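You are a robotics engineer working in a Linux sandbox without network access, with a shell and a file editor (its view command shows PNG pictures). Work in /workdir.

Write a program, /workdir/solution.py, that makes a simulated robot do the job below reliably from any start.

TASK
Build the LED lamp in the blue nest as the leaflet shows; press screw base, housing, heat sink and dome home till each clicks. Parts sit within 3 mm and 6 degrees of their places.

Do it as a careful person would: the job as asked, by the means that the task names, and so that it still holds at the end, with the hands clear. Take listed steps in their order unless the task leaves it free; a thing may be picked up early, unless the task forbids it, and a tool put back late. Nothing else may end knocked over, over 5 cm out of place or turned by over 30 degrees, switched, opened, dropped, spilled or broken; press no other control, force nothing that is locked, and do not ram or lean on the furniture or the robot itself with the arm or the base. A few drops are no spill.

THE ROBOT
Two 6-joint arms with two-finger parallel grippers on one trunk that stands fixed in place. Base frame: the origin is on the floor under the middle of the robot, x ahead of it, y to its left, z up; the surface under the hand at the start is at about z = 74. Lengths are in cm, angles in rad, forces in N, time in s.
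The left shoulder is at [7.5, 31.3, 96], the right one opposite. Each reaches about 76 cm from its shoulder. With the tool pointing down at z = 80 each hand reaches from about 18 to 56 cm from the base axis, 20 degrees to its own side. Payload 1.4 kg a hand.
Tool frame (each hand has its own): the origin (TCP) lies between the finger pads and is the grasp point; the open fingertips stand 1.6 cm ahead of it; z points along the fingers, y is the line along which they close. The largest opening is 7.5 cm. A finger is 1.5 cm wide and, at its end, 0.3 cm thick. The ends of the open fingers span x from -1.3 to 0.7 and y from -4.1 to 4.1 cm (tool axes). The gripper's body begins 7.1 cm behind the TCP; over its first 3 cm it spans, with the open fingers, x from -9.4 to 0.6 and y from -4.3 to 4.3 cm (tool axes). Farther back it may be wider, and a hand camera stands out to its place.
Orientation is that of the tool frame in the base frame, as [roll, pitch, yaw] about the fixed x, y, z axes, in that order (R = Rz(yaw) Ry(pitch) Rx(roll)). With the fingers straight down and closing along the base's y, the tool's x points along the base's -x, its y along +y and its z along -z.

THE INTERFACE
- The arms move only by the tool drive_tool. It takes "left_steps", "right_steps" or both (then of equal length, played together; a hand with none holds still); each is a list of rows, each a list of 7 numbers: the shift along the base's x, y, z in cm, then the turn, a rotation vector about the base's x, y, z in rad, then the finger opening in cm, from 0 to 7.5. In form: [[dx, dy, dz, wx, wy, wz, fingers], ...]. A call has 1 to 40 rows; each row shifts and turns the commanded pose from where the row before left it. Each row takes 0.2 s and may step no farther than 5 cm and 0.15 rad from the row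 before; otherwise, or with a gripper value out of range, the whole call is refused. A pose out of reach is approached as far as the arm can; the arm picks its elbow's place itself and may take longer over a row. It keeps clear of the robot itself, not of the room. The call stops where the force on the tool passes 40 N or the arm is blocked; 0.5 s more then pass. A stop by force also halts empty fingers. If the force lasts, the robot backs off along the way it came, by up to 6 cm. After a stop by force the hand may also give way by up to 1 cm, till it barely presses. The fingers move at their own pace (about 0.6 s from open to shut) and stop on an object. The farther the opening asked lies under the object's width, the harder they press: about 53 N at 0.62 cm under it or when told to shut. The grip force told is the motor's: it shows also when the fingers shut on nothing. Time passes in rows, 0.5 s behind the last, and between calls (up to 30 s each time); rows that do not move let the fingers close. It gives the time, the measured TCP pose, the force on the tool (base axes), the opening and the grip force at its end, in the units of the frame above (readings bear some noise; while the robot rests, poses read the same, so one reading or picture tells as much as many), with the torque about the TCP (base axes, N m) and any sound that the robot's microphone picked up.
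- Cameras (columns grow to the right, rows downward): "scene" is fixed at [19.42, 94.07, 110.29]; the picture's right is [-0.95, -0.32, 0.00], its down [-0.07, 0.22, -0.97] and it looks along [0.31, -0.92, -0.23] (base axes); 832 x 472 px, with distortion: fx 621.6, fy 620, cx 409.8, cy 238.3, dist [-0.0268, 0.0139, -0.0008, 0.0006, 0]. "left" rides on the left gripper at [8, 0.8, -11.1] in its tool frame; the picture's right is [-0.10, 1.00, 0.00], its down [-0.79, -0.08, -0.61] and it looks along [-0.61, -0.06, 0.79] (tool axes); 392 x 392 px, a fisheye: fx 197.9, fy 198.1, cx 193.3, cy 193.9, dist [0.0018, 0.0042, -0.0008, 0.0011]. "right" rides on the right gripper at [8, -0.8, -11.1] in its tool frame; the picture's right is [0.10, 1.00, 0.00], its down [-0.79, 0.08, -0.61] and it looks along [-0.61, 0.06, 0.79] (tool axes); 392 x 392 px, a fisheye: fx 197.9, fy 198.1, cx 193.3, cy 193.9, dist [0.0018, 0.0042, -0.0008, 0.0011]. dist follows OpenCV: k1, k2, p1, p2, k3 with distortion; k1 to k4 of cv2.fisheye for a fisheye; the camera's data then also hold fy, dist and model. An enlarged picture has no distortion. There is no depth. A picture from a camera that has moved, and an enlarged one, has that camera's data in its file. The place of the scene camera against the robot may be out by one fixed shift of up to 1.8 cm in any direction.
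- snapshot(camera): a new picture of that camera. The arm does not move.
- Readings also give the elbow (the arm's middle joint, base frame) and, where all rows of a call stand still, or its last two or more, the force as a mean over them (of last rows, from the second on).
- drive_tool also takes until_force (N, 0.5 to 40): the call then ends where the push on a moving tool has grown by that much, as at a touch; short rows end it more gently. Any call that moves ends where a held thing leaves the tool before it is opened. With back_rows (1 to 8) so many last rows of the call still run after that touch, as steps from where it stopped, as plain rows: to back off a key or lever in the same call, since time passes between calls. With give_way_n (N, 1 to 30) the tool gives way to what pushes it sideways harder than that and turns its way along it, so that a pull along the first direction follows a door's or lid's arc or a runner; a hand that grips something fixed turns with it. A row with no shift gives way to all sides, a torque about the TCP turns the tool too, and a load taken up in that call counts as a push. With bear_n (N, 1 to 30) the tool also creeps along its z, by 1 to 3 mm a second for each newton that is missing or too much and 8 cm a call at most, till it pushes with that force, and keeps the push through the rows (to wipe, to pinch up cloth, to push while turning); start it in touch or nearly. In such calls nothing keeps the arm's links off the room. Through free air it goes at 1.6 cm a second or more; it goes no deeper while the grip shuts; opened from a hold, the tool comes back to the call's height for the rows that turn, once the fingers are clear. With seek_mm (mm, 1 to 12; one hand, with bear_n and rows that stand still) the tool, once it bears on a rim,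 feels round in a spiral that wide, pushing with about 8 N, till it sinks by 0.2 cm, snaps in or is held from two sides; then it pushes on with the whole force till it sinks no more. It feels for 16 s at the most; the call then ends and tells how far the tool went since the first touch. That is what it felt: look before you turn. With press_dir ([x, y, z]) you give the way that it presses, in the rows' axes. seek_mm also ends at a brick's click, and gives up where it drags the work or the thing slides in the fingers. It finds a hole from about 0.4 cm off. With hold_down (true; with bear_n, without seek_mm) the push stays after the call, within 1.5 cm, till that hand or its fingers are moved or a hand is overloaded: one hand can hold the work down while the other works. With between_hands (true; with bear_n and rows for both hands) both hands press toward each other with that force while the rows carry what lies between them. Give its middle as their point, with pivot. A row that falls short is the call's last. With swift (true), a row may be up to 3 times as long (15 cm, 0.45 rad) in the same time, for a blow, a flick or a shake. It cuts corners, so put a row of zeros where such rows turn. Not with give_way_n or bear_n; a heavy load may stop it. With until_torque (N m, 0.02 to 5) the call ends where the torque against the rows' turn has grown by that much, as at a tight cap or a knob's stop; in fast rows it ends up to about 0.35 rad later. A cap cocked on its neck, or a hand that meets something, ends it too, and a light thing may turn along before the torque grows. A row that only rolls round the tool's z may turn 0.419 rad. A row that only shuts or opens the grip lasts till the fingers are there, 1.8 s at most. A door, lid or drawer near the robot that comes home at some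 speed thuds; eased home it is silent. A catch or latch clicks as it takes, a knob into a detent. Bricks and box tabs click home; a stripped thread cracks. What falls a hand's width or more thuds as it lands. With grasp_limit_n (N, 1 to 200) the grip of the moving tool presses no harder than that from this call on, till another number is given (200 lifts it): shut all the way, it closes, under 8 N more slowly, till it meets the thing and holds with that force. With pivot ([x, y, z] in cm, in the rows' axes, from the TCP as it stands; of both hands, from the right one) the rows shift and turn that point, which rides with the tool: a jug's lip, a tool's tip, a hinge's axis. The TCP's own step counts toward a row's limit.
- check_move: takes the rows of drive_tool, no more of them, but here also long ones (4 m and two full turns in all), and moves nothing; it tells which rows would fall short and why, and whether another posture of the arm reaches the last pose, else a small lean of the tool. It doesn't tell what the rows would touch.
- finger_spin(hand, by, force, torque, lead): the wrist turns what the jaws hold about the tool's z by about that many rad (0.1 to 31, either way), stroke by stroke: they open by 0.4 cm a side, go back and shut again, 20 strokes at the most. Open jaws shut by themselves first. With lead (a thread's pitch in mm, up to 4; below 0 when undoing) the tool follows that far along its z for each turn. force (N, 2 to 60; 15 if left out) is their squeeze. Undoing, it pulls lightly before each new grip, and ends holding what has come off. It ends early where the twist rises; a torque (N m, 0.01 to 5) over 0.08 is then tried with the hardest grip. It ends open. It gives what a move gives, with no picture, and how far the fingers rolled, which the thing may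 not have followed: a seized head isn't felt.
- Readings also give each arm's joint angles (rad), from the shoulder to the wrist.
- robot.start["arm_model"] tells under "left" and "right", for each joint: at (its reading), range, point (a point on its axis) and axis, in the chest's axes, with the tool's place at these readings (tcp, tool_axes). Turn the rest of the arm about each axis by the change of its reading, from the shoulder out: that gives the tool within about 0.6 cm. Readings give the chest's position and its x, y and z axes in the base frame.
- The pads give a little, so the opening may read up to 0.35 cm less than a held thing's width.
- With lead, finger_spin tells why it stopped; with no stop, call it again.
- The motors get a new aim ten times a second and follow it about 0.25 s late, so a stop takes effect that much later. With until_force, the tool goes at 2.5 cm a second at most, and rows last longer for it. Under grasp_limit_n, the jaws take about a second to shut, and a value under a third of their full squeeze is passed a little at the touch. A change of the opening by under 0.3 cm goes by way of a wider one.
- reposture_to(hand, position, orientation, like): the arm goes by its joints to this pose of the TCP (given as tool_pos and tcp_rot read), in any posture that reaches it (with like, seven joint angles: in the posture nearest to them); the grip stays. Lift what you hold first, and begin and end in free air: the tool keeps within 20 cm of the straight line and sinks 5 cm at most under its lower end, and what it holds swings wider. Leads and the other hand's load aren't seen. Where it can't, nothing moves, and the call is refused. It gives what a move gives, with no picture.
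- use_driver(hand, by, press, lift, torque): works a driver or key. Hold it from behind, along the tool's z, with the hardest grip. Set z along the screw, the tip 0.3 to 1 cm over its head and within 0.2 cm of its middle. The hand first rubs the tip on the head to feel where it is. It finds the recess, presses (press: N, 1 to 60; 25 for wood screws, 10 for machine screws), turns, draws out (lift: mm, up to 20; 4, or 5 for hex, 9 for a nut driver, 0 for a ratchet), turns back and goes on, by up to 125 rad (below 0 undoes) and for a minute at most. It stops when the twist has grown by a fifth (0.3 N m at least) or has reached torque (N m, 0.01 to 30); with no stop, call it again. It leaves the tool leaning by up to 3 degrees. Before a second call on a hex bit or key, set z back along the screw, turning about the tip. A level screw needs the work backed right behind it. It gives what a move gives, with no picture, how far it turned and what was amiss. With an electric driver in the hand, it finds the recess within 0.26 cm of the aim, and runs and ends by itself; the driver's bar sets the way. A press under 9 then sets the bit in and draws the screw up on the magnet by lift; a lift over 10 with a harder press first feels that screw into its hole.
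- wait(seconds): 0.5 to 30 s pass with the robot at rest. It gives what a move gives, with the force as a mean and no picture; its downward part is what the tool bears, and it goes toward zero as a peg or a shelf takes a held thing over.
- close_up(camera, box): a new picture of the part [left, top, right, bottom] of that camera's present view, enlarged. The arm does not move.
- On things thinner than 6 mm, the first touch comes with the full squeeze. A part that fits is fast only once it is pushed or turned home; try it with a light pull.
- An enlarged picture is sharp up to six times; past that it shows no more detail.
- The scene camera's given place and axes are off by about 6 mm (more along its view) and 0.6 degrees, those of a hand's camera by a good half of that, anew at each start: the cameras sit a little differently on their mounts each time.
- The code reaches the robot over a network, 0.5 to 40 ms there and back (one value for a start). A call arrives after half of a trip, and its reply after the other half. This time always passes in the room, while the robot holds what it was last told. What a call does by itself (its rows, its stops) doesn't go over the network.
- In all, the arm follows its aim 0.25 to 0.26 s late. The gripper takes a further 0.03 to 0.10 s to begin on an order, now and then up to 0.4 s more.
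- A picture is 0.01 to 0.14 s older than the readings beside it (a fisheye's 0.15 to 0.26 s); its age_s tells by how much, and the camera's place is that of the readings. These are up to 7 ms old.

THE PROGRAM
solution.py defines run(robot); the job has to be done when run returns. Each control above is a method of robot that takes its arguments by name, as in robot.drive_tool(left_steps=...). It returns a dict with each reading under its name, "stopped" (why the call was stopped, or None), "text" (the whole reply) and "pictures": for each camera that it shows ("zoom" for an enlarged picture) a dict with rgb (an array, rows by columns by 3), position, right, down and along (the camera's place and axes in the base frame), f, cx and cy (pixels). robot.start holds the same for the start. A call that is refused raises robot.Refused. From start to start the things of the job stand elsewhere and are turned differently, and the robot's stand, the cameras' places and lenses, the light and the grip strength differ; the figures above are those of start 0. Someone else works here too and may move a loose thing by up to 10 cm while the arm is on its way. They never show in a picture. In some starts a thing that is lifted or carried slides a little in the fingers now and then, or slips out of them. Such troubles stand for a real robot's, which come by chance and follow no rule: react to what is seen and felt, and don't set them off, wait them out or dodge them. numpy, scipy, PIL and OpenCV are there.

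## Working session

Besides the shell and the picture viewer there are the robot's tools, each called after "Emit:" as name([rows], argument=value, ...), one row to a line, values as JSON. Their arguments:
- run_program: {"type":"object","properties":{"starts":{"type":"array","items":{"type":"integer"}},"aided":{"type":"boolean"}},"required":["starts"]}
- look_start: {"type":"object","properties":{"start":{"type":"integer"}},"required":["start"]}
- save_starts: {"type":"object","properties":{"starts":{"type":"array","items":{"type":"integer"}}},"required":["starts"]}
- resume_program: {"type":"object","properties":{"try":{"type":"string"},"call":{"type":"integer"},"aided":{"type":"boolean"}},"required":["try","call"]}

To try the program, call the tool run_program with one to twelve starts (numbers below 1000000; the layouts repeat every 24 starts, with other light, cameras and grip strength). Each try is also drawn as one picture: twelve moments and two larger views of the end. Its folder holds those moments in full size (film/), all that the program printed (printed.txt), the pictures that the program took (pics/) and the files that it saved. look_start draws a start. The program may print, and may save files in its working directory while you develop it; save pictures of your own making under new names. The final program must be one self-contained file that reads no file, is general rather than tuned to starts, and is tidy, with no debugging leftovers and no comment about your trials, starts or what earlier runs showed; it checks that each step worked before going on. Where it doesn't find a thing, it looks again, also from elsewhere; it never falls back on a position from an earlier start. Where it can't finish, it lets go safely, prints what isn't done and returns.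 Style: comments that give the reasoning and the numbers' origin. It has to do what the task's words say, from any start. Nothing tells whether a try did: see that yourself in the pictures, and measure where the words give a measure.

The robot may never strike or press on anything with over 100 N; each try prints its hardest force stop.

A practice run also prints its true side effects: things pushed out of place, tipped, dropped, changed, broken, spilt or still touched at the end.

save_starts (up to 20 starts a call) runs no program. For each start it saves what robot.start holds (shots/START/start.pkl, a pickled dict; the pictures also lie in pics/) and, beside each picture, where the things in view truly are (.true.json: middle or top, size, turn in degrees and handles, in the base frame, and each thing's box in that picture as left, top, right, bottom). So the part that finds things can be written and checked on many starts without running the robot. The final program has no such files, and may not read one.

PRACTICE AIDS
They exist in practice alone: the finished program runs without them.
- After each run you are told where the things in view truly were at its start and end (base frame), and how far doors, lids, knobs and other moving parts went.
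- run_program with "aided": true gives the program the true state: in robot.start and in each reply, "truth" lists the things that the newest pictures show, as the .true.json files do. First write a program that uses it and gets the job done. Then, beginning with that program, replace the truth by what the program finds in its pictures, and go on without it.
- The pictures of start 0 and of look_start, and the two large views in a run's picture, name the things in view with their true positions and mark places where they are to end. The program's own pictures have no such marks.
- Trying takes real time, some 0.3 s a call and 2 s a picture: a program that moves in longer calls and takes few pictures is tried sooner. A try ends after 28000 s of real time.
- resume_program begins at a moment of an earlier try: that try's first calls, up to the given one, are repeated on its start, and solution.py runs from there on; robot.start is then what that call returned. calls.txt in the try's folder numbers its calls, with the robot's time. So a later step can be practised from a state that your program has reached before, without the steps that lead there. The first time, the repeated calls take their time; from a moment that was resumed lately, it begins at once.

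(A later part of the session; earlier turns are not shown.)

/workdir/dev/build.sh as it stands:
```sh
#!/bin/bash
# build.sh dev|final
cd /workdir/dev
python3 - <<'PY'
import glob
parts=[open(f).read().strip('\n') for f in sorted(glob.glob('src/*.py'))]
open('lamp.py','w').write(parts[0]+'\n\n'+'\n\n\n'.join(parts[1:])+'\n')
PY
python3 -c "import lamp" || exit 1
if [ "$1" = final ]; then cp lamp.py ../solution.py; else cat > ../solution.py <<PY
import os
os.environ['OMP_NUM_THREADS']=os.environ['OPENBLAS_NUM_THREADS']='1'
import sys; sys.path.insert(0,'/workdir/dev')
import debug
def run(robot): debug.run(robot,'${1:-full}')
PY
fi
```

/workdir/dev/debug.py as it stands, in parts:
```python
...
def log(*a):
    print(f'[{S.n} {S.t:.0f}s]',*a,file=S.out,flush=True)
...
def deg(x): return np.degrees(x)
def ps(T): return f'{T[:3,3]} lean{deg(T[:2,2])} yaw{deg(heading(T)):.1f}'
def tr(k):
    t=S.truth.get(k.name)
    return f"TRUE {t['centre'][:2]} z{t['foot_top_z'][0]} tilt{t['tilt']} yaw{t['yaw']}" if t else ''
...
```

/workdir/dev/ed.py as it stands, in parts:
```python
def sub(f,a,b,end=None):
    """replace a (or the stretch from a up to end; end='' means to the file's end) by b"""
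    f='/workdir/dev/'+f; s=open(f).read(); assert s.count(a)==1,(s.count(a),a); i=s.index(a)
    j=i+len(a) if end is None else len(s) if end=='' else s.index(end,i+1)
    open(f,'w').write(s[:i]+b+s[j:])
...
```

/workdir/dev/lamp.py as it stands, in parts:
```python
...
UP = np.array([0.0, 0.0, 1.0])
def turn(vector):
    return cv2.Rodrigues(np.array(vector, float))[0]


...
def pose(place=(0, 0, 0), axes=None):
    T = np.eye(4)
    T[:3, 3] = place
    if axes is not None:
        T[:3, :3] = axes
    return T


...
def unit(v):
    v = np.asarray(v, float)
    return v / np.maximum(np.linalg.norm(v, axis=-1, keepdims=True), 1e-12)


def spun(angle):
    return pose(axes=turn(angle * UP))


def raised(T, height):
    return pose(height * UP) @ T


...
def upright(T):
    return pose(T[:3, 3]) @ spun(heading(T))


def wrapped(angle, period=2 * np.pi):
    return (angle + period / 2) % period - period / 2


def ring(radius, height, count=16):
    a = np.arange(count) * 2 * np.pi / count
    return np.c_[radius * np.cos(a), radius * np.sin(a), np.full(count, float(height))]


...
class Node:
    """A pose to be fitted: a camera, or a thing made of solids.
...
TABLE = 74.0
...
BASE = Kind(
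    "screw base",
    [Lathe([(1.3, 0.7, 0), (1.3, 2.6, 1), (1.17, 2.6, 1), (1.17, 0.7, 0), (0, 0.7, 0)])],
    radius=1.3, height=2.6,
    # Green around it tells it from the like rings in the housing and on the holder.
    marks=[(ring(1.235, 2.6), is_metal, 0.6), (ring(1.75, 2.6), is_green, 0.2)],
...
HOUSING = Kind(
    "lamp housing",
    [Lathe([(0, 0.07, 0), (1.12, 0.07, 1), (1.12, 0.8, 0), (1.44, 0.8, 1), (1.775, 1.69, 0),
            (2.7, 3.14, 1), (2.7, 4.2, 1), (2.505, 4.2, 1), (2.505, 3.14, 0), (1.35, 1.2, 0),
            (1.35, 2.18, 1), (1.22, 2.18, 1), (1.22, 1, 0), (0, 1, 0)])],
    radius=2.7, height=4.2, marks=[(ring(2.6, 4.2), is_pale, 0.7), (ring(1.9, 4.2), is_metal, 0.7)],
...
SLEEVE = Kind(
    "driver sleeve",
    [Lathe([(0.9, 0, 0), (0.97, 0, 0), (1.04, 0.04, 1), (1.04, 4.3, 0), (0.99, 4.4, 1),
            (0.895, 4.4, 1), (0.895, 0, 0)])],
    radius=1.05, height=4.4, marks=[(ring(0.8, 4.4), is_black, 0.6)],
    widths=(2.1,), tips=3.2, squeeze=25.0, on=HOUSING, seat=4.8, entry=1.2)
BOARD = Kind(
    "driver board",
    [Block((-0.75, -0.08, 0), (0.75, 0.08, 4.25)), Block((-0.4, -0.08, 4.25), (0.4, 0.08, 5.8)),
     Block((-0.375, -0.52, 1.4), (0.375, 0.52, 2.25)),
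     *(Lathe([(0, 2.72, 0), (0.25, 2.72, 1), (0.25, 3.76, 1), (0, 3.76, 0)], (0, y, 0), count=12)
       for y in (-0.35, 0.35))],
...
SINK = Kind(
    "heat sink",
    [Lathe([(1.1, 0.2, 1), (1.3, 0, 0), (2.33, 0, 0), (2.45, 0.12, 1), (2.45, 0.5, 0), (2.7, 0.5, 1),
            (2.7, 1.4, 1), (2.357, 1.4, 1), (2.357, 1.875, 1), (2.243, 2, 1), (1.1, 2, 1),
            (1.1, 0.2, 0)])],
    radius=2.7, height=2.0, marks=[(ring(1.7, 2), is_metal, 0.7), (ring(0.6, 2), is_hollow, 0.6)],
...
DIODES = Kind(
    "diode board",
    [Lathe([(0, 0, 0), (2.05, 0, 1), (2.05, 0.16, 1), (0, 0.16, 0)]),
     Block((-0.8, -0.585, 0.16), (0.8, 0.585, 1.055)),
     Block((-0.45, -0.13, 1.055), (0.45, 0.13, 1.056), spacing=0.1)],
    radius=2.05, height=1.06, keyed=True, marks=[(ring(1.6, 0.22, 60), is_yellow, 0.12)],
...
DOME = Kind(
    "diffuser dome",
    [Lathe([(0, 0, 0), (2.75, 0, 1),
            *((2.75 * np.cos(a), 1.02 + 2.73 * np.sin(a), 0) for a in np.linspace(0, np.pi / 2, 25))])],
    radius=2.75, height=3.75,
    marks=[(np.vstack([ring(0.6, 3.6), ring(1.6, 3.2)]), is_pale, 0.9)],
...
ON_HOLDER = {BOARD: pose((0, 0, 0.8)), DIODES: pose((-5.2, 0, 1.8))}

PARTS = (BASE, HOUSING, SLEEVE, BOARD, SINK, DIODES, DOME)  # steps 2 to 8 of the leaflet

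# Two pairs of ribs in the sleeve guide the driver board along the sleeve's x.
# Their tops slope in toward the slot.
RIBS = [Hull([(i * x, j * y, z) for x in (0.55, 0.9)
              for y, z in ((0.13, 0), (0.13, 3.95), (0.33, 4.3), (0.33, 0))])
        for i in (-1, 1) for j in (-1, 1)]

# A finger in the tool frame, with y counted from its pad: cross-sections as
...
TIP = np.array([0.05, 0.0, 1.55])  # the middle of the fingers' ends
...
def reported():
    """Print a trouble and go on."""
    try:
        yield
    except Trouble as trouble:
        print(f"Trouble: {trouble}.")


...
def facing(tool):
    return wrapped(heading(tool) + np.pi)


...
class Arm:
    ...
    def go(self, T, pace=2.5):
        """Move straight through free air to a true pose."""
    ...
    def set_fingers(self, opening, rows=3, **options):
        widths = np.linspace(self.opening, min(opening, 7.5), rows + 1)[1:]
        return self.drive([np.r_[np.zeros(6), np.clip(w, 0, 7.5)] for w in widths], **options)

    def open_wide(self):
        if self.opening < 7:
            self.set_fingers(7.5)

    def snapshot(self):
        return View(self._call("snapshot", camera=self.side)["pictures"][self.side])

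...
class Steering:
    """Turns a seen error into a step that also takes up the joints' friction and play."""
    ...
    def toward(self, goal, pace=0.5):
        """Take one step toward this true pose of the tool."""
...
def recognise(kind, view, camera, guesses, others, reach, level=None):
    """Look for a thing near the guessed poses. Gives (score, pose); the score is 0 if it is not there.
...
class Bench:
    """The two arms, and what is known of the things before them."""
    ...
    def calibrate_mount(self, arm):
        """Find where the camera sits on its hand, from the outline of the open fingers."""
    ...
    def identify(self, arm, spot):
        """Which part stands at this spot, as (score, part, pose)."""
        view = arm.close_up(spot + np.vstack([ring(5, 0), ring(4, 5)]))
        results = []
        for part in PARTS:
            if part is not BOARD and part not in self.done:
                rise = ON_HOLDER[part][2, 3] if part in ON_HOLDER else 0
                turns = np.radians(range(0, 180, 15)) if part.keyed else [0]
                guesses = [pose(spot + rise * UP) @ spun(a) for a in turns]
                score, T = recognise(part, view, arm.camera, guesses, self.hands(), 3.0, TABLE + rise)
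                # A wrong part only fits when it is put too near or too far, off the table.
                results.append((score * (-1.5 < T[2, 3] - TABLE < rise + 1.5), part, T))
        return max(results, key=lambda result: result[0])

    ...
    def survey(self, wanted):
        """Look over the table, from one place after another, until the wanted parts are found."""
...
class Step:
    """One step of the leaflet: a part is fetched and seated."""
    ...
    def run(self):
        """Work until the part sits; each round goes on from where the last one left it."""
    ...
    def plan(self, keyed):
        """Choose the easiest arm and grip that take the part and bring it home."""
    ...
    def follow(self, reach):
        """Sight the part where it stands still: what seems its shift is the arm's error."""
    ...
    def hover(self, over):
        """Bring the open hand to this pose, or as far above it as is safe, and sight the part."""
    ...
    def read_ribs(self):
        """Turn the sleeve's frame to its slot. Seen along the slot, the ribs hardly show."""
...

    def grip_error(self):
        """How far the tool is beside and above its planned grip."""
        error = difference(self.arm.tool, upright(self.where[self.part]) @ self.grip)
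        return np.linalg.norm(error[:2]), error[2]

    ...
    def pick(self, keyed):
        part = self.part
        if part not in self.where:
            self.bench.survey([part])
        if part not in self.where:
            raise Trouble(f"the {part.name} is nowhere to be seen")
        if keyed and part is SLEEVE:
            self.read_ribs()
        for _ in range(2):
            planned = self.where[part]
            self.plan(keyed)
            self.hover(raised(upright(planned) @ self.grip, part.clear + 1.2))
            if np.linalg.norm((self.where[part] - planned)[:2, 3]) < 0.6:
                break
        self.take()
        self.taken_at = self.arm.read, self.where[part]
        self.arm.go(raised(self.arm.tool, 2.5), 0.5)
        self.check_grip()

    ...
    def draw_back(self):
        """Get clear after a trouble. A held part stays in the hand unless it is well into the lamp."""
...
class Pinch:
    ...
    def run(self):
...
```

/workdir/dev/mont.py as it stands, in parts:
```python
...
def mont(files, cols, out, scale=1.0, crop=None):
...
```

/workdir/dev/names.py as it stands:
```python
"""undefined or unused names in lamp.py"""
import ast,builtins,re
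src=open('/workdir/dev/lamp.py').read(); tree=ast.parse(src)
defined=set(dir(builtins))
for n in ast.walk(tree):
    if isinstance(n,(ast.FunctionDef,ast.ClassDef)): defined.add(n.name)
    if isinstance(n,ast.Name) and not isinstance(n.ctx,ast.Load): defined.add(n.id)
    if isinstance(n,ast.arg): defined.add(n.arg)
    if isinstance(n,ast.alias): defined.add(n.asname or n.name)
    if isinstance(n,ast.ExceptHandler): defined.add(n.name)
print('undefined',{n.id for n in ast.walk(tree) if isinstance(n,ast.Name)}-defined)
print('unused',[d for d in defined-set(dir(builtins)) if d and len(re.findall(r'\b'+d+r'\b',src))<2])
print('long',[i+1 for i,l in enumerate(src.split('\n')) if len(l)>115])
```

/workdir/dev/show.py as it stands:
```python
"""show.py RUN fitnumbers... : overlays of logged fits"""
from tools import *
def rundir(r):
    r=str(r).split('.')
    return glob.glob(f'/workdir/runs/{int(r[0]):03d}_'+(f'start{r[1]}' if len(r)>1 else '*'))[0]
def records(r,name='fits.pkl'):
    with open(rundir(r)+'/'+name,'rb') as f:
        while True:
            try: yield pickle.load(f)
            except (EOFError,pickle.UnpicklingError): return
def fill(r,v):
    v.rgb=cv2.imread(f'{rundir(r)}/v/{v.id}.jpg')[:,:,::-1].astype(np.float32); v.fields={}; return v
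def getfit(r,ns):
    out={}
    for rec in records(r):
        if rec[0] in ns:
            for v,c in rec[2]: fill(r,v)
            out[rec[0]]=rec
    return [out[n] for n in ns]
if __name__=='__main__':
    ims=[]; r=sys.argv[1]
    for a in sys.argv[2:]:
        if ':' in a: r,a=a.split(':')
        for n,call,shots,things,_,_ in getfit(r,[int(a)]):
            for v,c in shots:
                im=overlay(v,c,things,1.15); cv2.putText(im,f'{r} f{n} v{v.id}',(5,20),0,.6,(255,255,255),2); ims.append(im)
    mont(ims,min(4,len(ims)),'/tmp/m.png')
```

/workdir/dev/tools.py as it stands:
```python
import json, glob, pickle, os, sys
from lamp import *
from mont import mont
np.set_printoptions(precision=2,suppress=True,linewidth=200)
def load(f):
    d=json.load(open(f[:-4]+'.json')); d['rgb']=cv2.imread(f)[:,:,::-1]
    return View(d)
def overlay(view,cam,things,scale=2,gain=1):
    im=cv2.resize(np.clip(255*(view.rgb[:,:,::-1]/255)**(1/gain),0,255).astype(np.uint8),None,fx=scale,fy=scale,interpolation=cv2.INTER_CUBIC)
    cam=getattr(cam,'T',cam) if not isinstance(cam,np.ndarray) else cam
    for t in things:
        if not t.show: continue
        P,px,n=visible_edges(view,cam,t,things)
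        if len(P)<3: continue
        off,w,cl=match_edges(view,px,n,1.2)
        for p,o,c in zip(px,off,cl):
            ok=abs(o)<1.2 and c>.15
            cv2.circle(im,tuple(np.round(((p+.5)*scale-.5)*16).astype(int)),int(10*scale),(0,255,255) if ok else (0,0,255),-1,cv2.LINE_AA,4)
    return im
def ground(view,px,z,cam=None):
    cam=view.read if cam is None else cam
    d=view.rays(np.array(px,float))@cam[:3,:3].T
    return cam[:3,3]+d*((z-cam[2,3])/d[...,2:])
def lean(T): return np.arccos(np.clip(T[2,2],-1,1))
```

```bash
cd /workdir/dev && cat src/3_arm.py; cat debug.py; cat exps.py | head -80; cat ed.py
```

```text
# ---------------------------------------------------------------- the arms


class Trouble(Exception):
    """A step did not work out; it may be tried again."""


@contextmanager
def reported():
    """Print a trouble and go on."""
    try:
        yield
    except Trouble as trouble:
        print(f"Trouble: {trouble}.")


def tool_axes(yaw, tilt):
    """Fingers down, then tipped forward by tilt, then turned to face along yaw."""
    return turn(yaw * UP) @ turn((0, -tilt, 0)) @ np.diag([-1.0, 1.0, -1.0])


def facing(tool):
    return wrapped(heading(tool) + np.pi)


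def beyond(step, shift, angle):
    """What of a step lies outside these bounds."""
    bounds = np.r_[np.ones(3) * shift, np.ones(3) * angle]
    return step - np.clip(step, -bounds, bounds)


class Arm:
    """One arm: its kinematics, its commanded pose, and how far its readings are out."""

    def __init__(self, robot, side, readings, hear):
        self.robot, self.side, self.readings, self.hear = robot, side, readings, hear
        self.sign = 1 if side == "left" else -1
        model = robot.start["arm_model"][side]
        chest = pose(readings["chest position"], np.array(readings["chest axes"]).T)
        self.real = real = np.linalg.norm(model["axis"], axis=1) > 0.5  # the model lists one joint too many
        self.zero, self.limits = np.array(model["at"])[real], np.array(model["range"])[real]
        self.pivots = apply(chest, model["point"])[real]
        self.hinges = unit(np.array(model["axis"])[real] @ chest[:3, :3].T)
        axes = Rotation.from_matrix(np.array(model["tool_axes"]).T).as_matrix()
        self.tool_at_zero = chest @ pose(model["tcp"], axes)
        self.lens = View(robot.start["pictures"][side])
        self.mount = inverse(self.read) @ self.lens.read
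        self.drift = np.zeros(6)  # from the pose that is read to the true one
        self.drift_at_nest = np.zeros(6)
        self.aim = self.read
        self.fingers = min(self.opening, 7.5)

    @property
    def read(self):
        axes = Rotation.from_euler("xyz", self.readings[self.side + "_tcp_rot"]).as_matrix()
        return pose(self.readings[self.side + "_tool_pos"], axes)

    @property
    def tool(self):
        return moved(self.read, self.drift)

    @property
    def camera(self):
        return self.tool @ self.mount

    @property
    def opening(self):
        return float(self.readings[self.side + "_opening"])

    @property
    def lead(self):
        """How far the command lies beyond the tool: each cm presses with about 4 N."""
        return difference(self.aim, self.read)

    def hand(self):
        return Node(self.tool, hand_solids(self.opening), show=False)

    def camera_is_at(self, T):
        self.drift = difference(T @ inverse(self.mount), self.read)

    def bearing(self, place):
        return np.arctan2(*(place - self.pivots[0])[1::-1])

    def stretch(self, place):
        return np.linalg.norm((place - self.pivots[0])[:2])

    def _forward(self, angles):
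        T, hinges, pivots = np.eye(4), [], []
        for hinge, pivot, angle in zip(self.hinges, self.pivots, angles - self.zero):
            hinges.append(T[:3, :3] @ hinge)
            pivots.append(apply(T, pivot))
            R = turn(hinge * angle)
            T = T @ pose(pivot - R @ pivot, R)
        T = T @ self.tool_at_zero
        return T, np.c_[np.cross(hinges, T[:3, 3] - pivots), hinges].T

    def jacobian(self):
        return self._forward(np.array(self.readings[self.side + "_joint angles"])[self.real])[1]

    def reaches(self, T, margin=0.1):
        """Whether the tool gets to this pose with margin rad to spare in every joint."""
        goal = moved(T, -self.drift)
        low, high = self.limits[:, 0] + margin, self.limits[:, 1] - margin
        low[2] += 0.2 + 2 * margin  # a nearly straight elbow leaves no reach for corrections
        angles = np.array([-self.sign * self.bearing(T[:3, 3]), 0.6, 1.6, 0.5, 1.57, 0])
        scale = np.array([1, 1, 1, 20, 20, 20])  # a turn counts as at the hand's length
        for _ in range(30):
            now, jacobian = self._forward(angles)
            error, jacobian = difference(goal, now) * scale, jacobian * scale[:, None]
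            if np.linalg.norm(error) < 0.02:
                return True
            step = np.linalg.solve(jacobian.T @ jacobian + np.eye(6), jacobian.T @ error)
            angles = np.clip(angles + step * min(1, 0.5 / np.abs(step).max()), low, high)
        return False

    def _call(self, control, **arguments):
        try:
            reply = getattr(self.robot, control)(**arguments)
        except self.robot.Refused as refusal:
            raise Trouble(f"{control} was refused: {refusal}") from refusal
        for sound in str(reply.get("heard") or "").replace(",", " ").split():
            self.hear(sound)
        return reply

    def order(self, rows):
        """Add rows of a step and a finger opening to the command; gives them as drive_tool takes them."""
        steps = [[float(value) for value in row] for row in rows]
        self.fingers = steps[-1][6]
        for row in steps:
            self.aim = moved(self.aim, np.array(row[:6]))
        return {self.side + "_steps": steps}

    def drive(self, rows, **options):
        """Play such rows; gives the robot's reply."""
        reply = self._call("drive_tool", **self.order(rows), **options)
        self.readings.update(reply)
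        if reply["stopped"]:  # the robot then takes up its command where it stands
            self.aim = self.read
        time.sleep(0.25)  # pictures are this much older than the readings
        return reply

    def step(self, step, pace=2.5, **options):
        """Shift and turn the command, by pace cm a row, easing in and out of long moves."""
        length = max(np.linalg.norm(step[:3]) / pace, np.linalg.norm(step[3:]) / 0.12)
        shares = np.ones(int(np.clip(np.ceil(length), 1, 36)))
        if length > 1 and pace > 1:
            shares = np.r_[0.25, 0.6, shares[1:], 0.6, 0.25]
        return self.drive([np.r_[step * s, self.fingers] for s in shares / shares.sum()], **options)

    def go(self, T, pace=2.5):
        """Move straight through free air to a true pose."""
        reply = self.step(difference(moved(T, -self.drift), self.aim), pace)
        if reply["stopped"]:
            raise Trouble(f"the {self.side} arm was stopped: {reply['stopped']}")
        if np.linalg.norm(self.lead[:3]) > 3:  # the robot has kept it clear of its other arm
            self.aim = self.read
            raise Trouble(f"the {self.side} arm fell short")
        # The robot may shorten a command unasked. Friction explains a lead of only this much.
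        self.aim = moved(self.aim, -beyond(self.lead, (0.4, 0.4, 0.75), 0.03))

    def relax(self, lift=0.0):
        """Take the command back to the tool, so that nothing springs away when it comes free."""
        self.step(beyond(-self.lead, 0.15, 0.01) + np.r_[lift * UP, 0, 0, 0], 0.5)

    def set_fingers(self, opening, rows=3, **options):
        widths = np.linspace(self.opening, min(opening, 7.5), rows + 1)[1:]
        return self.drive([np.r_[np.zeros(6), np.clip(w, 0, 7.5)] for w in widths], **options)

    def open_wide(self):
        if self.opening < 7:
            self.set_fingers(7.5)

    def snapshot(self):
        return View(self._call("snapshot", camera=self.side)["pictures"][self.side])

    def close_up(self, points):
        """A close-up that holds these points, enlarged no more than the six times that are sharp."""
        seen = apply(inverse(self.camera), points)
        pixels = np.clip(self.lens.pixels(seen), 0, self.lens.size)
        low, high = pixels.min(axis=0), pixels.max(axis=0)
        # A close-up is flat, so away from the lens's axis a smaller box fills it.
        least = self.lens.size / 12 * max(unit(seen.mean(axis=0))[2], 0.5)
        half = np.maximum((high - low) / 2, least)
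        middle = np.clip((low + high) / 2, half, self.lens.size - half)
        box = [int(round(v)) for v in np.r_[middle - half, middle + half]]
        return View(self._call("close_up", camera=self.side, box=box)["pictures"]["zoom"])


class Steering:
    """Turns a seen error into a step that also takes up the joints' friction and play."""

    # Half of each joint's dead band, measured with the cameras against the nest.
    SLACK = np.array([5.5, 7.0, 2.0, 1.0, 3.0, 3.0]) / 1000

    def __init__(self, arm):
        self.arm = arm
        self.lead = difference(arm.aim, arm.tool)
        self.taken = np.linalg.solve(arm.jacobian(), arm.lead)

    def toward(self, goal, pace=0.5):
        """Take one step toward this true pose of the tool."""
        jacobian, lead = self.arm.jacobian(), difference(self.arm.aim, self.arm.tool)
        self.taken = np.clip(self.taken + np.linalg.solve(jacobian, lead - self.lead), -self.SLACK, self.SLACK)
        self.lead = lead
        error = difference(goal, self.arm.tool)
        turns = np.linalg.solve(jacobian, error)
        # The wrist moves in jerks of 0.01 rad, so smaller turns are left undone.
        turns[3:] *= np.abs(turns[3:]) > 0.012
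        turns[:3] = np.linalg.solve(jacobian[:3, :3], error[:3] - jacobian[:3, 3:] @ turns[3:])
        turns[:3] *= np.abs(turns[:3]) > 0.0005  # a quarter of a millimetre at the tool
        turns[2] -= np.clip(0.4 * turns[2], -0.001, 0.001)  # the elbow overshoots small steps
        way = np.sign(turns)
        turns += way * np.maximum(0.9 * self.SLACK - way * self.taken, 0)
        # Friction alone takes up to 0.5 cm sideways; more would only wind up against a wall.
        wound = beyond(self.arm.lead, 0.5, 0.05) * (1, 1, 0, 1, 1, 1)
        self.arm.step(jacobian @ turns - wound, pace)
"""Practice wrapper: logs what lamp.py does to log.txt and its fits to fits.pkl."""
import lamp, pickle, time, traceback, copy, numpy as np, functools, os
from lamp import *
np.set_printoptions(precision=2,suppress=True,linewidth=200,floatmode='fixed')
class S: n=0; truth={}; t0=time.time(); job=None; depth=0; nfit=0; t=0; out=None; fits=None; npic=0
def log(*a):
    print(f'[{S.n} {S.t:.0f}s]',*a,file=S.out,flush=True)
def lean(T): return np.arccos(np.clip(T[2,2],-1,1))
def deg(x): return np.degrees(x)
def ps(T): return f'{T[:3,3]} lean{deg(T[:2,2])} yaw{deg(heading(T)):.1f}'
def tr(k):
    t=S.truth.get(k.name)
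    return f"TRUE {t['centre'][:2]} z{t['foot_top_z'][0]} tilt{t['tilt']} yaw{t['yaw']}" if t else ''
class Proxy:
    def __init__(s,r): s.r=r; s.start=r.start; s.Refused=r.Refused; s.note(r.start)
    def note(s,rep):
        for t in rep.get('truth') or []: S.truth[t['name']]=t
        S.t=rep.get('t',S.t)
        for p in (rep.get('pictures') or {}).values():
            S.npic+=1; p['id']=S.npic
            cv2.imwrite(f'v/{S.npic}.jpg',np.asarray(p['rgb'])[:,:,::-1],[cv2.IMWRITE_JPEG_QUALITY,95,cv2.IMWRITE_JPEG_SAMPLING_FACTOR,cv2.IMWRITE_JPEG_SAMPLING_FACTOR_444])
    def __getattr__(s,n):
        def f(**kw):
            rep=getattr(s.r,n)(**kw); S.n+=1; s.note(rep)
            if n in('close_up','snapshot'):
                if 'heard' in rep or 'heard' in rep['text']: log('REPLY',n,None,rep['text'])
            else:
                ex=[l for l in rep['text'].split('\n') if not l.startswith(('t:','left','right','chest'))]
                if ex or rep['stopped']: log('REPLY',n,rep['stopped'],ex,[k for k in rep if not k.startswith(('t','left','right','chest','pict','stopped'))])
            return rep
        return f
def wrap(obj,name,after=None,before=None):
    if not hasattr(obj,name): return
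    f=getattr(obj,name)
    @functools.wraps(f)
    def g(*a,**k):
        try:
            if before: before(*a)
        except Exception as e: log('LOGGER',name,repr(e))
        r=f(*a,**k)
        try:
            if after: after(r,*a)
        except Exception as e: log('LOGGER',name,repr(e))
        return r
    setattr(obj,name,g)
def light(v):
    w=copy.copy(v); w.rgb=None; w.__dict__.pop('fields',None); return w
def install():
    def vinit(r,v,p): v.id=p.get('id')
    wrap(View,'__init__',vinit)
    def afit(r,shots,things,*a,**k):
        S.nfit+=1; pickle.dump((S.nfit,S.n,[(light(v),c) for v,c in shots],things,a,dict(S.truth)),S.fits); S.fits.flush()
        S.q=' '.join(f'{t.quality:.2f}' for t in things if t.show)
        if len(shots)==2: S.q=' '.join(f'{m:.0f}/{n:.0f}' for m,n in np.vstack([things[0].tally,shots[0][1].tally+shots[1][1].tally-things[0].tally]))
    wrap(lamp,'fit',afit)
    J=Bench
    def bgo(a,*x): S.go=True
    def astep(r,a,*x):
        if getattr(S,'go',0): S.go=False; log('go',a.side,a.lead[:3],deg(a.lead[3:]),a.read[:3,3],*([r['text'][:300].replace('\n','|'),r['text'][-200:].replace('\n','|')] if np.linalg.norm(a.lead[:3])>2 else []))
    wrap(Arm,'go',None,bgo); wrap(Arm,'step',astep)
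    wrap(Trouble,'__init__',lambda r,s,*a:log('TROUBLE',*a))
    wrap(J,'calibrate_mount',lambda r,j,a:log('mount',a.side,r,a.mount[:3,3],f'f{S.nfit}',S.q))
    wrap(J,'sight_nest',lambda r,j,a,*x:log('sight_nest',a.side,r,a.drift[:3],deg(a.drift[3:]),f'f{S.nfit}',S.q))
    wrap(J,'find_nest',lambda r,j,a,*x:log('find_nest',a.side,r,a.drift[:3],deg(a.drift[3:]),ps(j.where[NEST]) if r else '',f'f{S.nfit}',S.q))
    S.rec=[]
    wrap(lamp,'recognise',lambda r,k,*a,**kw:S.rec.append(f'{k.name.split()[0][:3]}{k.name.split()[-1][:2]}:{r[0]:.2f}/{r[1][2,3]:.1f}'))
    wrap(J,'identify',lambda r,j,a,s,*x:log('identify',s[:2],f'{r[0]:.2f}',r[1].name,r[2][:3,3],tr(r[1]) if r[0]>.5 else '',f'f{S.nfit}',*S.rec),lambda *a:S.rec.clear())
    wrap(J,'find_holder',lambda r,j,a,*x:log('holder',S.rec[-1],ps(j.where[HOLDER]) if HOLDER in j.where else None,tr(HOLDER),f'f{S.nfit}'))
    wrap(Step,'sight',lambda r,j,*x:log('sight',S.rec[-1],ps(j.where[j.part]),'tool',j.arm.tool[:3,3],tr(j.part),f'f{S.nfit}'))
    def arib(r,v,c,s,h):
        b=RIB_TURNS[r.argmax()]; riv=r[np.abs(wrapped(RIB_TURNS-b,np.pi))>.25].max(); d=unit(c[:3,3]-s[:3,3]-4.4*UP)
        log(f'ribs v{v.id} yaw {deg(wrapped(b+heading(s),np.pi)):.0f} ev {r.max():.2f} rival {riv:.2f} elev {deg(np.arcsin(d[2])):.0f}',tr(SLEEVE))
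    wrap(lamp,'rib_evidence',arib)
    wrap(Step,'plan',lambda r,j,*x,**k:log('PLAN',j.part.name,j.arm.side,f'yaw {deg(facing(j.where[j.part]@j.grip)):.0f} tilt {180-deg(lean(j.grip)):.0f} endyaw {deg(facing(j.bench.seat_of(j.part)@spun(j.end)@j.grip)):.0f}'))
    def ames(r,j,*x,**k):
        a,p,b=j.arm,j.part,j.bench
        o=j.offset(); B=turn(a.bearing(a.tool[:3,3])*UP)
        log('meas',(b.seat_of(p)[:3,:3]@(o[:3,3]*(1,1,0))@B)[:2],f'h{o[2,3]:.2f}','rot',deg(turn_vector(o[:3,:3])).round(1).tolist(),'lead',(a.aim-a.read)[:3,3]@B,'F',(np.array(a.readings[a.side+'_contact_force'])@B).round(0).tolist(),'held',(inverse(a.tool)@j.where[p])[:3,3],f'o{a.opening:.2f}',f'L{deg(lean(j.where[BASE])):.1f}',f'f{S.nfit}',S.q,tr(p))
    wrap(Step,'measure',ames)
    wrap(Step,'match',lambda r,j,*x:r or log('NOMATCH',*x,f'f{S.nfit}',S.q))
    wrap(Step,'pick',lambda r,j,*a:log('PICKED',j.part.name,j.arm.opening,j.arm.readings[j.arm.side+'_finger_force']))
    wrap(Step,'release',None,lambda j:log('RELEASE',j.part.name))
    def aset(r,j,*x): S.off=j.offset()
    wrap(Step,'measure',aset)
    def ains(r,j):
        o,p=S.off,j.part; log(f'INSPECT {p.name} {r} off{o[:3,3]} rot{deg(turn_vector(o[:3,:3]))} {ps(inverse(j.where[NEST])@j.where[p])} {tr(p)}')
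        with open('state.pkl','ab') as f: pickle.dump((S.n,p.name,{k.name:v for k,v in j.where.items()},[(x.mount,x.drift,x.aim,x.fingers,x.drift_at_nest) for x in j.bench.arms],[k.name for k in j.bench.caught]),f)
    wrap(Step,'sits_right',ains)
    wrap(Pinch,'run',lambda r,j:log('PRESSED',[] if BASE in j.bench.caught else 'no',tr(HOUSING)),lambda j:log('PRESS',tr(HOUSING)))
    wrap(Pinch,'bear_down',lambda r,j:log('BORNE'),lambda j:log('BEAR',j.yaw))
    wrap(Pinch,'sight',lambda r,j,a:log('tip',a.side[0],r,'lead',a.lead[:3],np.round(a.readings[a.side+'_contact_force']).tolist(),tr(HOUSING)))
    wrap(J,'lamp_stands',lambda r,j,a:log('STANDS',a.side,r,f'f{S.nfit}',S.rec[-1].split(':')[1]))
    wrap(Step,'take',lambda r,j:log('TOOK',j.part.name,np.array(j.grip_error()),j.arm.opening))
    wrap(Step,'reach_round',lambda r,j:log('ROUND',j.part.name,np.array(j.grip_error())))
    wrap(J,'__init__',lambda r,j,*a:setattr(S,'job',j))
def run(robot,mode):
    os.makedirs('v',exist_ok=True); cv2.setNumThreads(1)
    S.out=open('log.txt','w'); S.fits=open('fits.pkl','wb'); install(); S.t0=time.time(); c0=time.process_time()
    pickle.dump(dict(robot.start),open('start.pkl','wb')); P=Proxy(robot)
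    try:
        if mode=='full': lamp.run(P)
        else:
            import exps; getattr(exps,mode)(P)
    except Exception:
        log(traceback.format_exc()); print(traceback.format_exc().strip().split('\n')[-1][:200])
        for c in ('scene','left','right'): P.snapshot(camera=c)
        P.wait(seconds=3); P.snapshot(camera='scene'); log('END',S.truth)
    print(f'real {time.time()-S.t0:.0f}s cpu {time.process_time()-c0:.0f}s done {len(S.job.done) if S.job else 0} ')
from debug import *
def lampz(t): return ' '.join(f"{x['name'].split()[-1]} {x['centre']} t{x['tilt']}" for x in t if x['name'] in ('screw base','lamp housing'))
def restore(robot,run,name):
    """A Bench as it stood after that part's inspection in that run."""
    now=dict(robot.start)
    robot.start=pickle.load(open(f'/workdir/runs/{run}/start.pkl','rb')); job=Bench(robot); job.arms[0].readings.update(now)
    with open(f'/workdir/runs/{run}/state.pkl','rb') as f:
        while True:
            n,part,where,arms,caught=pickle.load(f)
            if part==name: break
    kinds={k.name:k for k in (*PARTS,NEST,HOLDER)}
    job.where.update({kinds[k]:v for k,v in where.items()}); job.caught={kinds[k] for k in caught}
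    for a,s in zip(job.arms,arms): a.mount,a.drift,a.aim,a.fingers,a.drift_at_nest=s
    job.done=list(PARTS[:PARTS.index(kinds[name])+1])
    return job
def press(P):
    run=open('/workdir/dev/which').read().strip()
    b=restore(P,run,'diffuser dome'); n=b.where[NEST][:3,3]
    def after(r,a,*x):
        if all(np.linalg.norm(q.tool[:3,3]-n)<7 for q in b.arms):
            log('ST',a.side[0],*[f"{apply(q.tool,(0.05,0,1.55))-n} {q.lead[:3]} {np.array(q.readings[q.side+'_contact_force']).round(0).tolist()} |" for q in b.arms],S.truth['lamp housing']['yaw'],S.truth['lamp housing']['tilt'])
            S.k=getattr(S,'k',0)+1
            if False:
                vs=[q.close_up(n+np.vstack([ring(3,3),ring(3,6)])) for q in b.arms]; log('PIC',*[v.id for v in vs])
    wrap(Arm,'step',after)
    lamp.press_base(b,4.05)
def watch(job):
    """log the true tip places after each drive near the lamp"""
    nest=job.where[NEST][:3,3]; drive=Arm.drive; sight=Bench.sight_nest.__wrapped__
    def d(a,rows,**k):
        r=drive(a,rows,**k)
        if a.tool[2,3]<TABLE+9 and a.opening<1:
            dr=a.drift.copy(); dn=a.drift_at_nest.copy(); t0=apply(a.tool,TIP)-nest
            ok=sight(job,a,1.0); t1=apply(a.tool,TIP)-nest; a.drift,a.drift_at_nest=dr,dn
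            log('W',a.side[0],np.sum(rows,axis=0)[:3],'thought',t0,'seen',t1,ok,'lead',a.lead[:3],deg(a.lead[3:]),'F',a.readings[a.side+'_contact_force'],lampz(S.truth.values()))
        return r
    Arm.drive=d
def press2(P):
    job=restore(P,'031_start124','diffuser dome'); watch(job)
    for height in (4.05, 3.9, 4.15):
        if BASE not in job.caught:
            with reported(): lamp.press_base(job,height)
def peek(P):
    job=restore(P,'031_start124','diffuser dome'); nest=job.where[NEST][:3,3]; ims=[]
    job.arms[0].drift=np.r_[.35,-.8,.55,np.radians([-2.2,5.6,-.8])]; job.arms[1].drift=np.r_[-.15,-2.43,-.88,np.radians([-2,1.6,-4])]
    for a in job.arms:
        ok=job.sight_nest(a,1.5)
        log('W',a.side,ok,apply(a.tool,TIP)-nest,a.readings[a.side+'_contact_force'],lampz(S.truth.values()))
        ims.append(cv2.resize(a.close_up(nest+np.vstack([ring(3,2),ring(3,8)])).rgb.astype(np.uint8),(400,400)))
    cv2.imwrite('peek.png',np.vstack(ims)[:,:,::-1])
def out(P):
    job=restore(P,'031_start124','diffuser dome'); nest=job.where[NEST][:3,3]
    a=job.arms[1]; a.drift=np.r_[-.17,-2.47,-.91,np.radians([-1.81,1.29,-4.06])]; a.aim=a.read; a.fingers=0
    log('W0',apply(a.tool,TIP)-nest,a.read[:3,3])
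    watch(job)
    d=np.array([51.1,5.72,80.93])-a.read[:3,3]-(0.1,.15,0)
    for k in range(6): a.drive([np.r_[d/6,0,0,0,0]])
    for k in range(8):
        r=P.wait(seconds=0.5); log('W wait',r['right_tool_pos'],r['right_contact_force'],r['right_joint angles'])
def press3(P):
    import glob
    now=np.array(P.start['left_tool_pos']); run=open('/workdir/dev/which').read().strip()
    if run=='auto':
        run=min((d.split('/')[-2] for d in glob.glob('/workdir/runs/03[01]_*/log.txt')),key=lambda r:abs(P.start['t']-float(open(f'/workdir/runs/{r}/calls.txt').readlines()[int([l for l in open(f'/workdir/runs/{r}/log.txt') if 'INSPECT diffuser' in l][-1][1:].split()[0])-1].split()[1]))+np.linalg.norm(np.array(pickle.load(open(f'/workdir/runs/{r}/start.pkl','rb'))['chest position'])-P.start['chest position']))
    log('RUN',run)
    job=restore(P,run,'diffuser dome')
    for a in job.arms:
        if np.linalg.norm(a.lead[:3])>2: a.aim=moved(a.read,np.r_[.2,0,.4,0,0,0])
    for k in range(5):
        p=Pinch(job)
        with reported(): p.run()
        if BASE in job.caught and k<4:
            a=job.arms[0 if job.where[NEST][1,3]>0 else 1]; a.set_fingers(0); a.go(p.fingertips_at(a,4.5,8)); job.sight_nest(a,2.0)
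            a.go(p.fingertips_at(a,3.3,7.8),0.3)
            for i in range(20):
                if BASE in job.caught: a.step(np.r_[0,-.1*a.sign,0,0,0,0])
            log('POPPED',i,BASE not in job.caught); a.go(p.fingertips_at(a,9,12)); a.open_wide()
def sub(f,a,b,end=None):
    """replace a (or the stretch from a up to end; end='' means to the file's end) by b"""
    f='/workdir/dev/'+f; s=open(f).read(); assert s.count(a)==1,(s.count(a),a); i=s.index(a)
    j=i+len(a) if end is None else len(s) if end=='' else s.index(end,i+1)
    open(f,'w').write(s[:i]+b+s[j:])
V,S,A,F,B,J=('src/'+n+'.py' for n in ('1_vision','2_shapes','3_arm','4_find','5_bench','6_job'))
```

```bash
cd /workdir/dev && cat > t_a.py <<'E'
from show import *
import time
r='50.178'
ims=[]; seen=set()
for rec in records(r):
    n,call,shots,things=rec[:4]
    if call in (32,53,59,65,71,85,106,112):
        for v,c in shots:
            if v.id in seen: continue
            seen.add(v.id); fill(r,v)
            print(rec[5]['screw base'])
            spot=np.array([65.9,15,74])
            for L in (0.45,0.55,0.65,0.75):
                t=time.time()
                g=[pose(spot,turn(L*d)) for d in ring(1,0,24)]
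                s,T=recognise(BASE,v,c.T,g,things[1:],3.0,TABLE+0.2)
                print(call,L,round(s,2),T[:3,3].round(1),np.degrees([np.arccos(T[2,2]),np.arctan2(T[1,2],T[0,2])]).round(0),round(time.time()-t,2))
                if L==0.55: ims.append(overlay(v,c,[Node(T,BASE.solids)],1.15))
    if call>120: break
mont(ims,4,'/tmp/m.png')
E
OMP_NUM_THREADS=1 python3 t_a.py | cut -c1-220
```

```text
{'name': 'screw base', 'centre': [66.2, 16.3, 75.3], 'size': [2.6, 2.6, 2.6], 'yaw': -170.0, 'tilt': 45, 'foot_top_z': [73.1, 77.5]}
32 0.45 0.0 [66.1 15.9 74.3] [  26. -120.] 0.06
32 0.55 0.58 [66.8 16.  74. ] [  32. -120.] 0.06
32 0.65 0.66 [66.3 16.3 74.3] [  37. -105.] 0.06
32 0.75 0.9 [66.5 16.4 74.3] [  43. -105.] 0.05
{'name': 'screw base', 'centre': [66.2, 16.3, 75.3], 'size': [2.6, 2.6, 2.6], 'yaw': -170.0, 'tilt': 45, 'foot_top_z': [73.1, 77.5]}
53 0.45 0.0 [66.3 16.2 74.3] [  26. -120.] 0.06
53 0.55 0.0 [66.7 16.2 74.1] [  31. -120.] 0.06
53 0.65 0.56 [66.9 16.3 74.2] [  38. -120.] 0.06
53 0.75 0.85 [66.6 16.5 74.3] [  43. -106.] 0.05
{'name': 'screw base', 'centre': [66.2, 16.3, 75.3], 'size': [2.6, 2.6, 2.6], 'yaw': -170.0, 'tilt': 45, 'foot_top_z': [73.1, 77.5]}
59 0.45 0.63 [66.4 15.3 74.1] [  26. -120.] 0.06
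59 0.55 0.7 [66.7 15.6 74.1] [  32. -120.] 0.05
59 0.65 0.84 [66.2 15.7 74.4] [  38. -105.] 0.05
59 0.75 0.93 [66.4 16.1 74.5] [  43. -105.] 0.05
{'name': 'screw base', 'centre': [66.2, 16.3, 75.3], 'size': [2.6, 2.6, 2.6], 'yaw': -170.0, 'tilt': 45, 'foot_top_z': [73.1, 77.5]}
65 0.45 0.0 [66.4 15.8 74.1] [  26. -120.] 0.05
65 0.55 0.56 [66.9 16.  73.9] [  32. -120.] 0.05
65 0.65 0.66 [66.7 16.2 74.2] [  37. -120.] 0.05
65 0.75 0.82 [67.  16.3 74.2] [  43. -120.] 0.05
{'name': 'screw base', 'centre': [66.2, 16.3, 75.3], 'size': [2.6, 2.6, 2.6], 'yaw': -170.0, 'tilt': 45, 'foot_top_z': [73.1, 77.5]}
71 0.45 0.55 [66.1 15.2 74.3] [  26. -120.] 0.05
71 0.55 0.64 [66.4 15.6 74.2] [  32. -120.] 0.05
71 0.65 0.8 [66.9 16.1 74.1] [  38. -120.] 0.05
71 0.75 0.96 [66.3 16.1 74.6] [  43. -105.] 0.05
{'name': 'screw base', 'centre': [66.2, 16.3, 75.3], 'size': [2.6, 2.6, 2.6], 'yaw': -170.0, 'tilt': 45, 'foot_top_z': [73.1, 77.5]}
85 0.45 0.0 [66.1 16.  74.3] [  26. -120.] 0.05
85 0.55 0.0 [66.5 16.1 74.2] [  32. -120.] 0.05
85 0.65 0.78 [66.7 16.2 74.3] [  37. -120.] 0.05
85 0.75 0.8 [67.2 16.3 74.1] [  43. -120.] 0.05
{'name': 'screw base', 'centre': [66.2, 16.3, 75.3], 'size': [2.6, 2.6, 2.6], 'yaw': -170.0, 'tilt': 45, 'foot_top_z': [73.1, 77.5]}
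106 0.45 0.0 [66.3 16.2 74.3] [  26. -120.] 0.05
106 0.55 0.0 [66.7 16.2 74.1] [  31. -120.] 0.05
106 0.65 0.57 [67.  16.2 74. ] [  38. -120.] 0.05
106 0.75 0.83 [66.6 16.5 74.3] [  43. -106.] 0.05
{'name': 'screw base', 'centre': [66.2, 16.3, 75.3], 'size': [2.6, 2.6, 2.6], 'yaw': -170.0, 'tilt': 45, 'foot_top_z': [73.1, 77.5]}
112 0.45 0.62 [66.4 15.2 74.2] [  26. -120.] 0.06
112 0.55 0.68 [66.7 15.6 74.1] [  32. -120.] 0.05
112 0.65 0.77 [66.9 16.  74.2] [  37. -120.] 0.05
112 0.75 0.93 [66.4 16.  74.5] [  43. -105.] 0.05
```

```bash
cd /workdir/dev && cp -r src src_050 && python3 - <<'E'
from ed import *
sub(S,'''PARTS = (BASE, HOUSING, SLEEVE, BOARD, SINK, DIODES, DOME)  # steps 2 to 8 of the leaflet
''','''PARTS = (BASE, HOUSING, SLEEVE, BOARD, SINK, DIODES, DOME)  # steps 2 to 8 of the leaflet

# The poses in which a part may be met over a spot on the table. The base's foot is so small
# that it may also rest on the cone round it, tipped by 45 degrees.
STANCES = [*((part, [pose()]) for part in (BASE, HOUSING, SLEEVE, SINK, DOME)),
           (DIODES, [raised(spun(a), ON_HOLDER[DIODES][2, 3]) for a in np.radians(range(0, 180, 15))]),
           (BASE, [pose(0.4 * UP, turn(axis)) for axis in ring(np.pi / 4, 0, 24)])]
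''')
sub(B,'''        for part in PARTS:
            if part is not BOARD and part not in self.done:
                rise =''','''        for part, poses in STANCES:
            if part not in self.done:
                rise, guesses = poses[0][2, 3], [pose(spot) @ T for T in poses]
''',end='                score, T = recognise(part')
sub(J,'''    def grip_error(self):''','''    def stand_up(self):
        """Right the tipped base: shut fingertips dip into its mouth and draw the upper lip over."""
        self.plan(keyed=False)
        arm, over = self.arm, raised(upright(self.where[BASE]) @ self.grip, 2.6)
        self.hover(over)
        arm.set_fingers(0)
        steering = Steering(arm)
        # From its foot: toward the side that it leans to, and up. The lip is at (1.0, 2.7).
        for out, height in ((2.6, 3.6), (2.6, 2.6), (2.3, 2.25), (-0.2, 2.25)):
            self.follow(0.8)
            foot, side = self.where[BASE][:3, 3], unit(self.where[BASE][:3, 2] * (1, 1, 0))
            steering.toward(pose(foot + out * side + height * UP, over[:3, :3]) @ pose(-TIP), 0.25)
        arm.go(raised(arm.tool, 2.5), 0.5)
        self.where[BASE] = pose((*foot[:2], TABLE))

    def grip_error(self):''')
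sub(J,'''        if keyed and part is SLEEVE:
            self.read_ribs()
''','''        if part is BASE and self.where[part][2, 2] < np.cos(0.4):
            self.stand_up()
        if keyed and part is SLEEVE:
            self.read_ribs()
''')
E
cat >> exps.py <<'E'
def tipper(P):
    b=Bench(P)
    for a in b.arms: b.calibrate_mount(a)
    b.survey(PARTS); rng=np.random.default_rng(int(abs(P.start['chest position'][1])*1e4+b.where[BASE][0,3]*100))
    a0=rng.uniform(0,6.3)
    def ready(s):
        for i in range(4):
            with reported():
                if BASE not in b.where: b.survey([BASE])
                if BASE not in b.where: return False
                if b.where[BASE][2,2]<np.cos(.4):
                    log('X LEANING',ps(b.where[BASE]),tr(BASE)); s.stand_up(); s.arm.snapshot(); log('X AFTER',tr(BASE))
                s.plan(False); s.hover(raised(upright(b.where[BASE])@s.grip,2.4)); return True
            s.draw_back()
    for k in range(5):
        s=Step(b,BASE)
        if not ready(s): log('X LOST',tr(BASE)); return
        a=s.arm; a.set_fingers(0); st=Steering(a); ang=a0+k*2.51; u=np.array([np.cos(ang),np.sin(ang),0]); R=(upright(b.where[BASE])@s.grip)[:3,:3]
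        for out,h in ((-2.9,3.8),(-2.9,2.6),(-2.6,2.4),(-0.2,2.5)):
            with reported(): 
                w=b.where[BASE]; s.follow(.8)
            b.where.setdefault(BASE,w)
            st.toward(pose(b.where[BASE][:3,3]+out*u+h*UP,R)@pose(-TIP),.25)
        a.go(raised(a.tool,3),.5); a.open_wide(); a.snapshot(); log('X TIPPED',f'dir {deg(wrapped(ang-facing(a.tool))):.0f}',tr(BASE)); del b.where[BASE]
    Step(b,BASE).run(); log('X DONE',tr(BASE))
E
./build.sh tipper && python3 names.py
```

```text
undefined set()
unused []
long []
```

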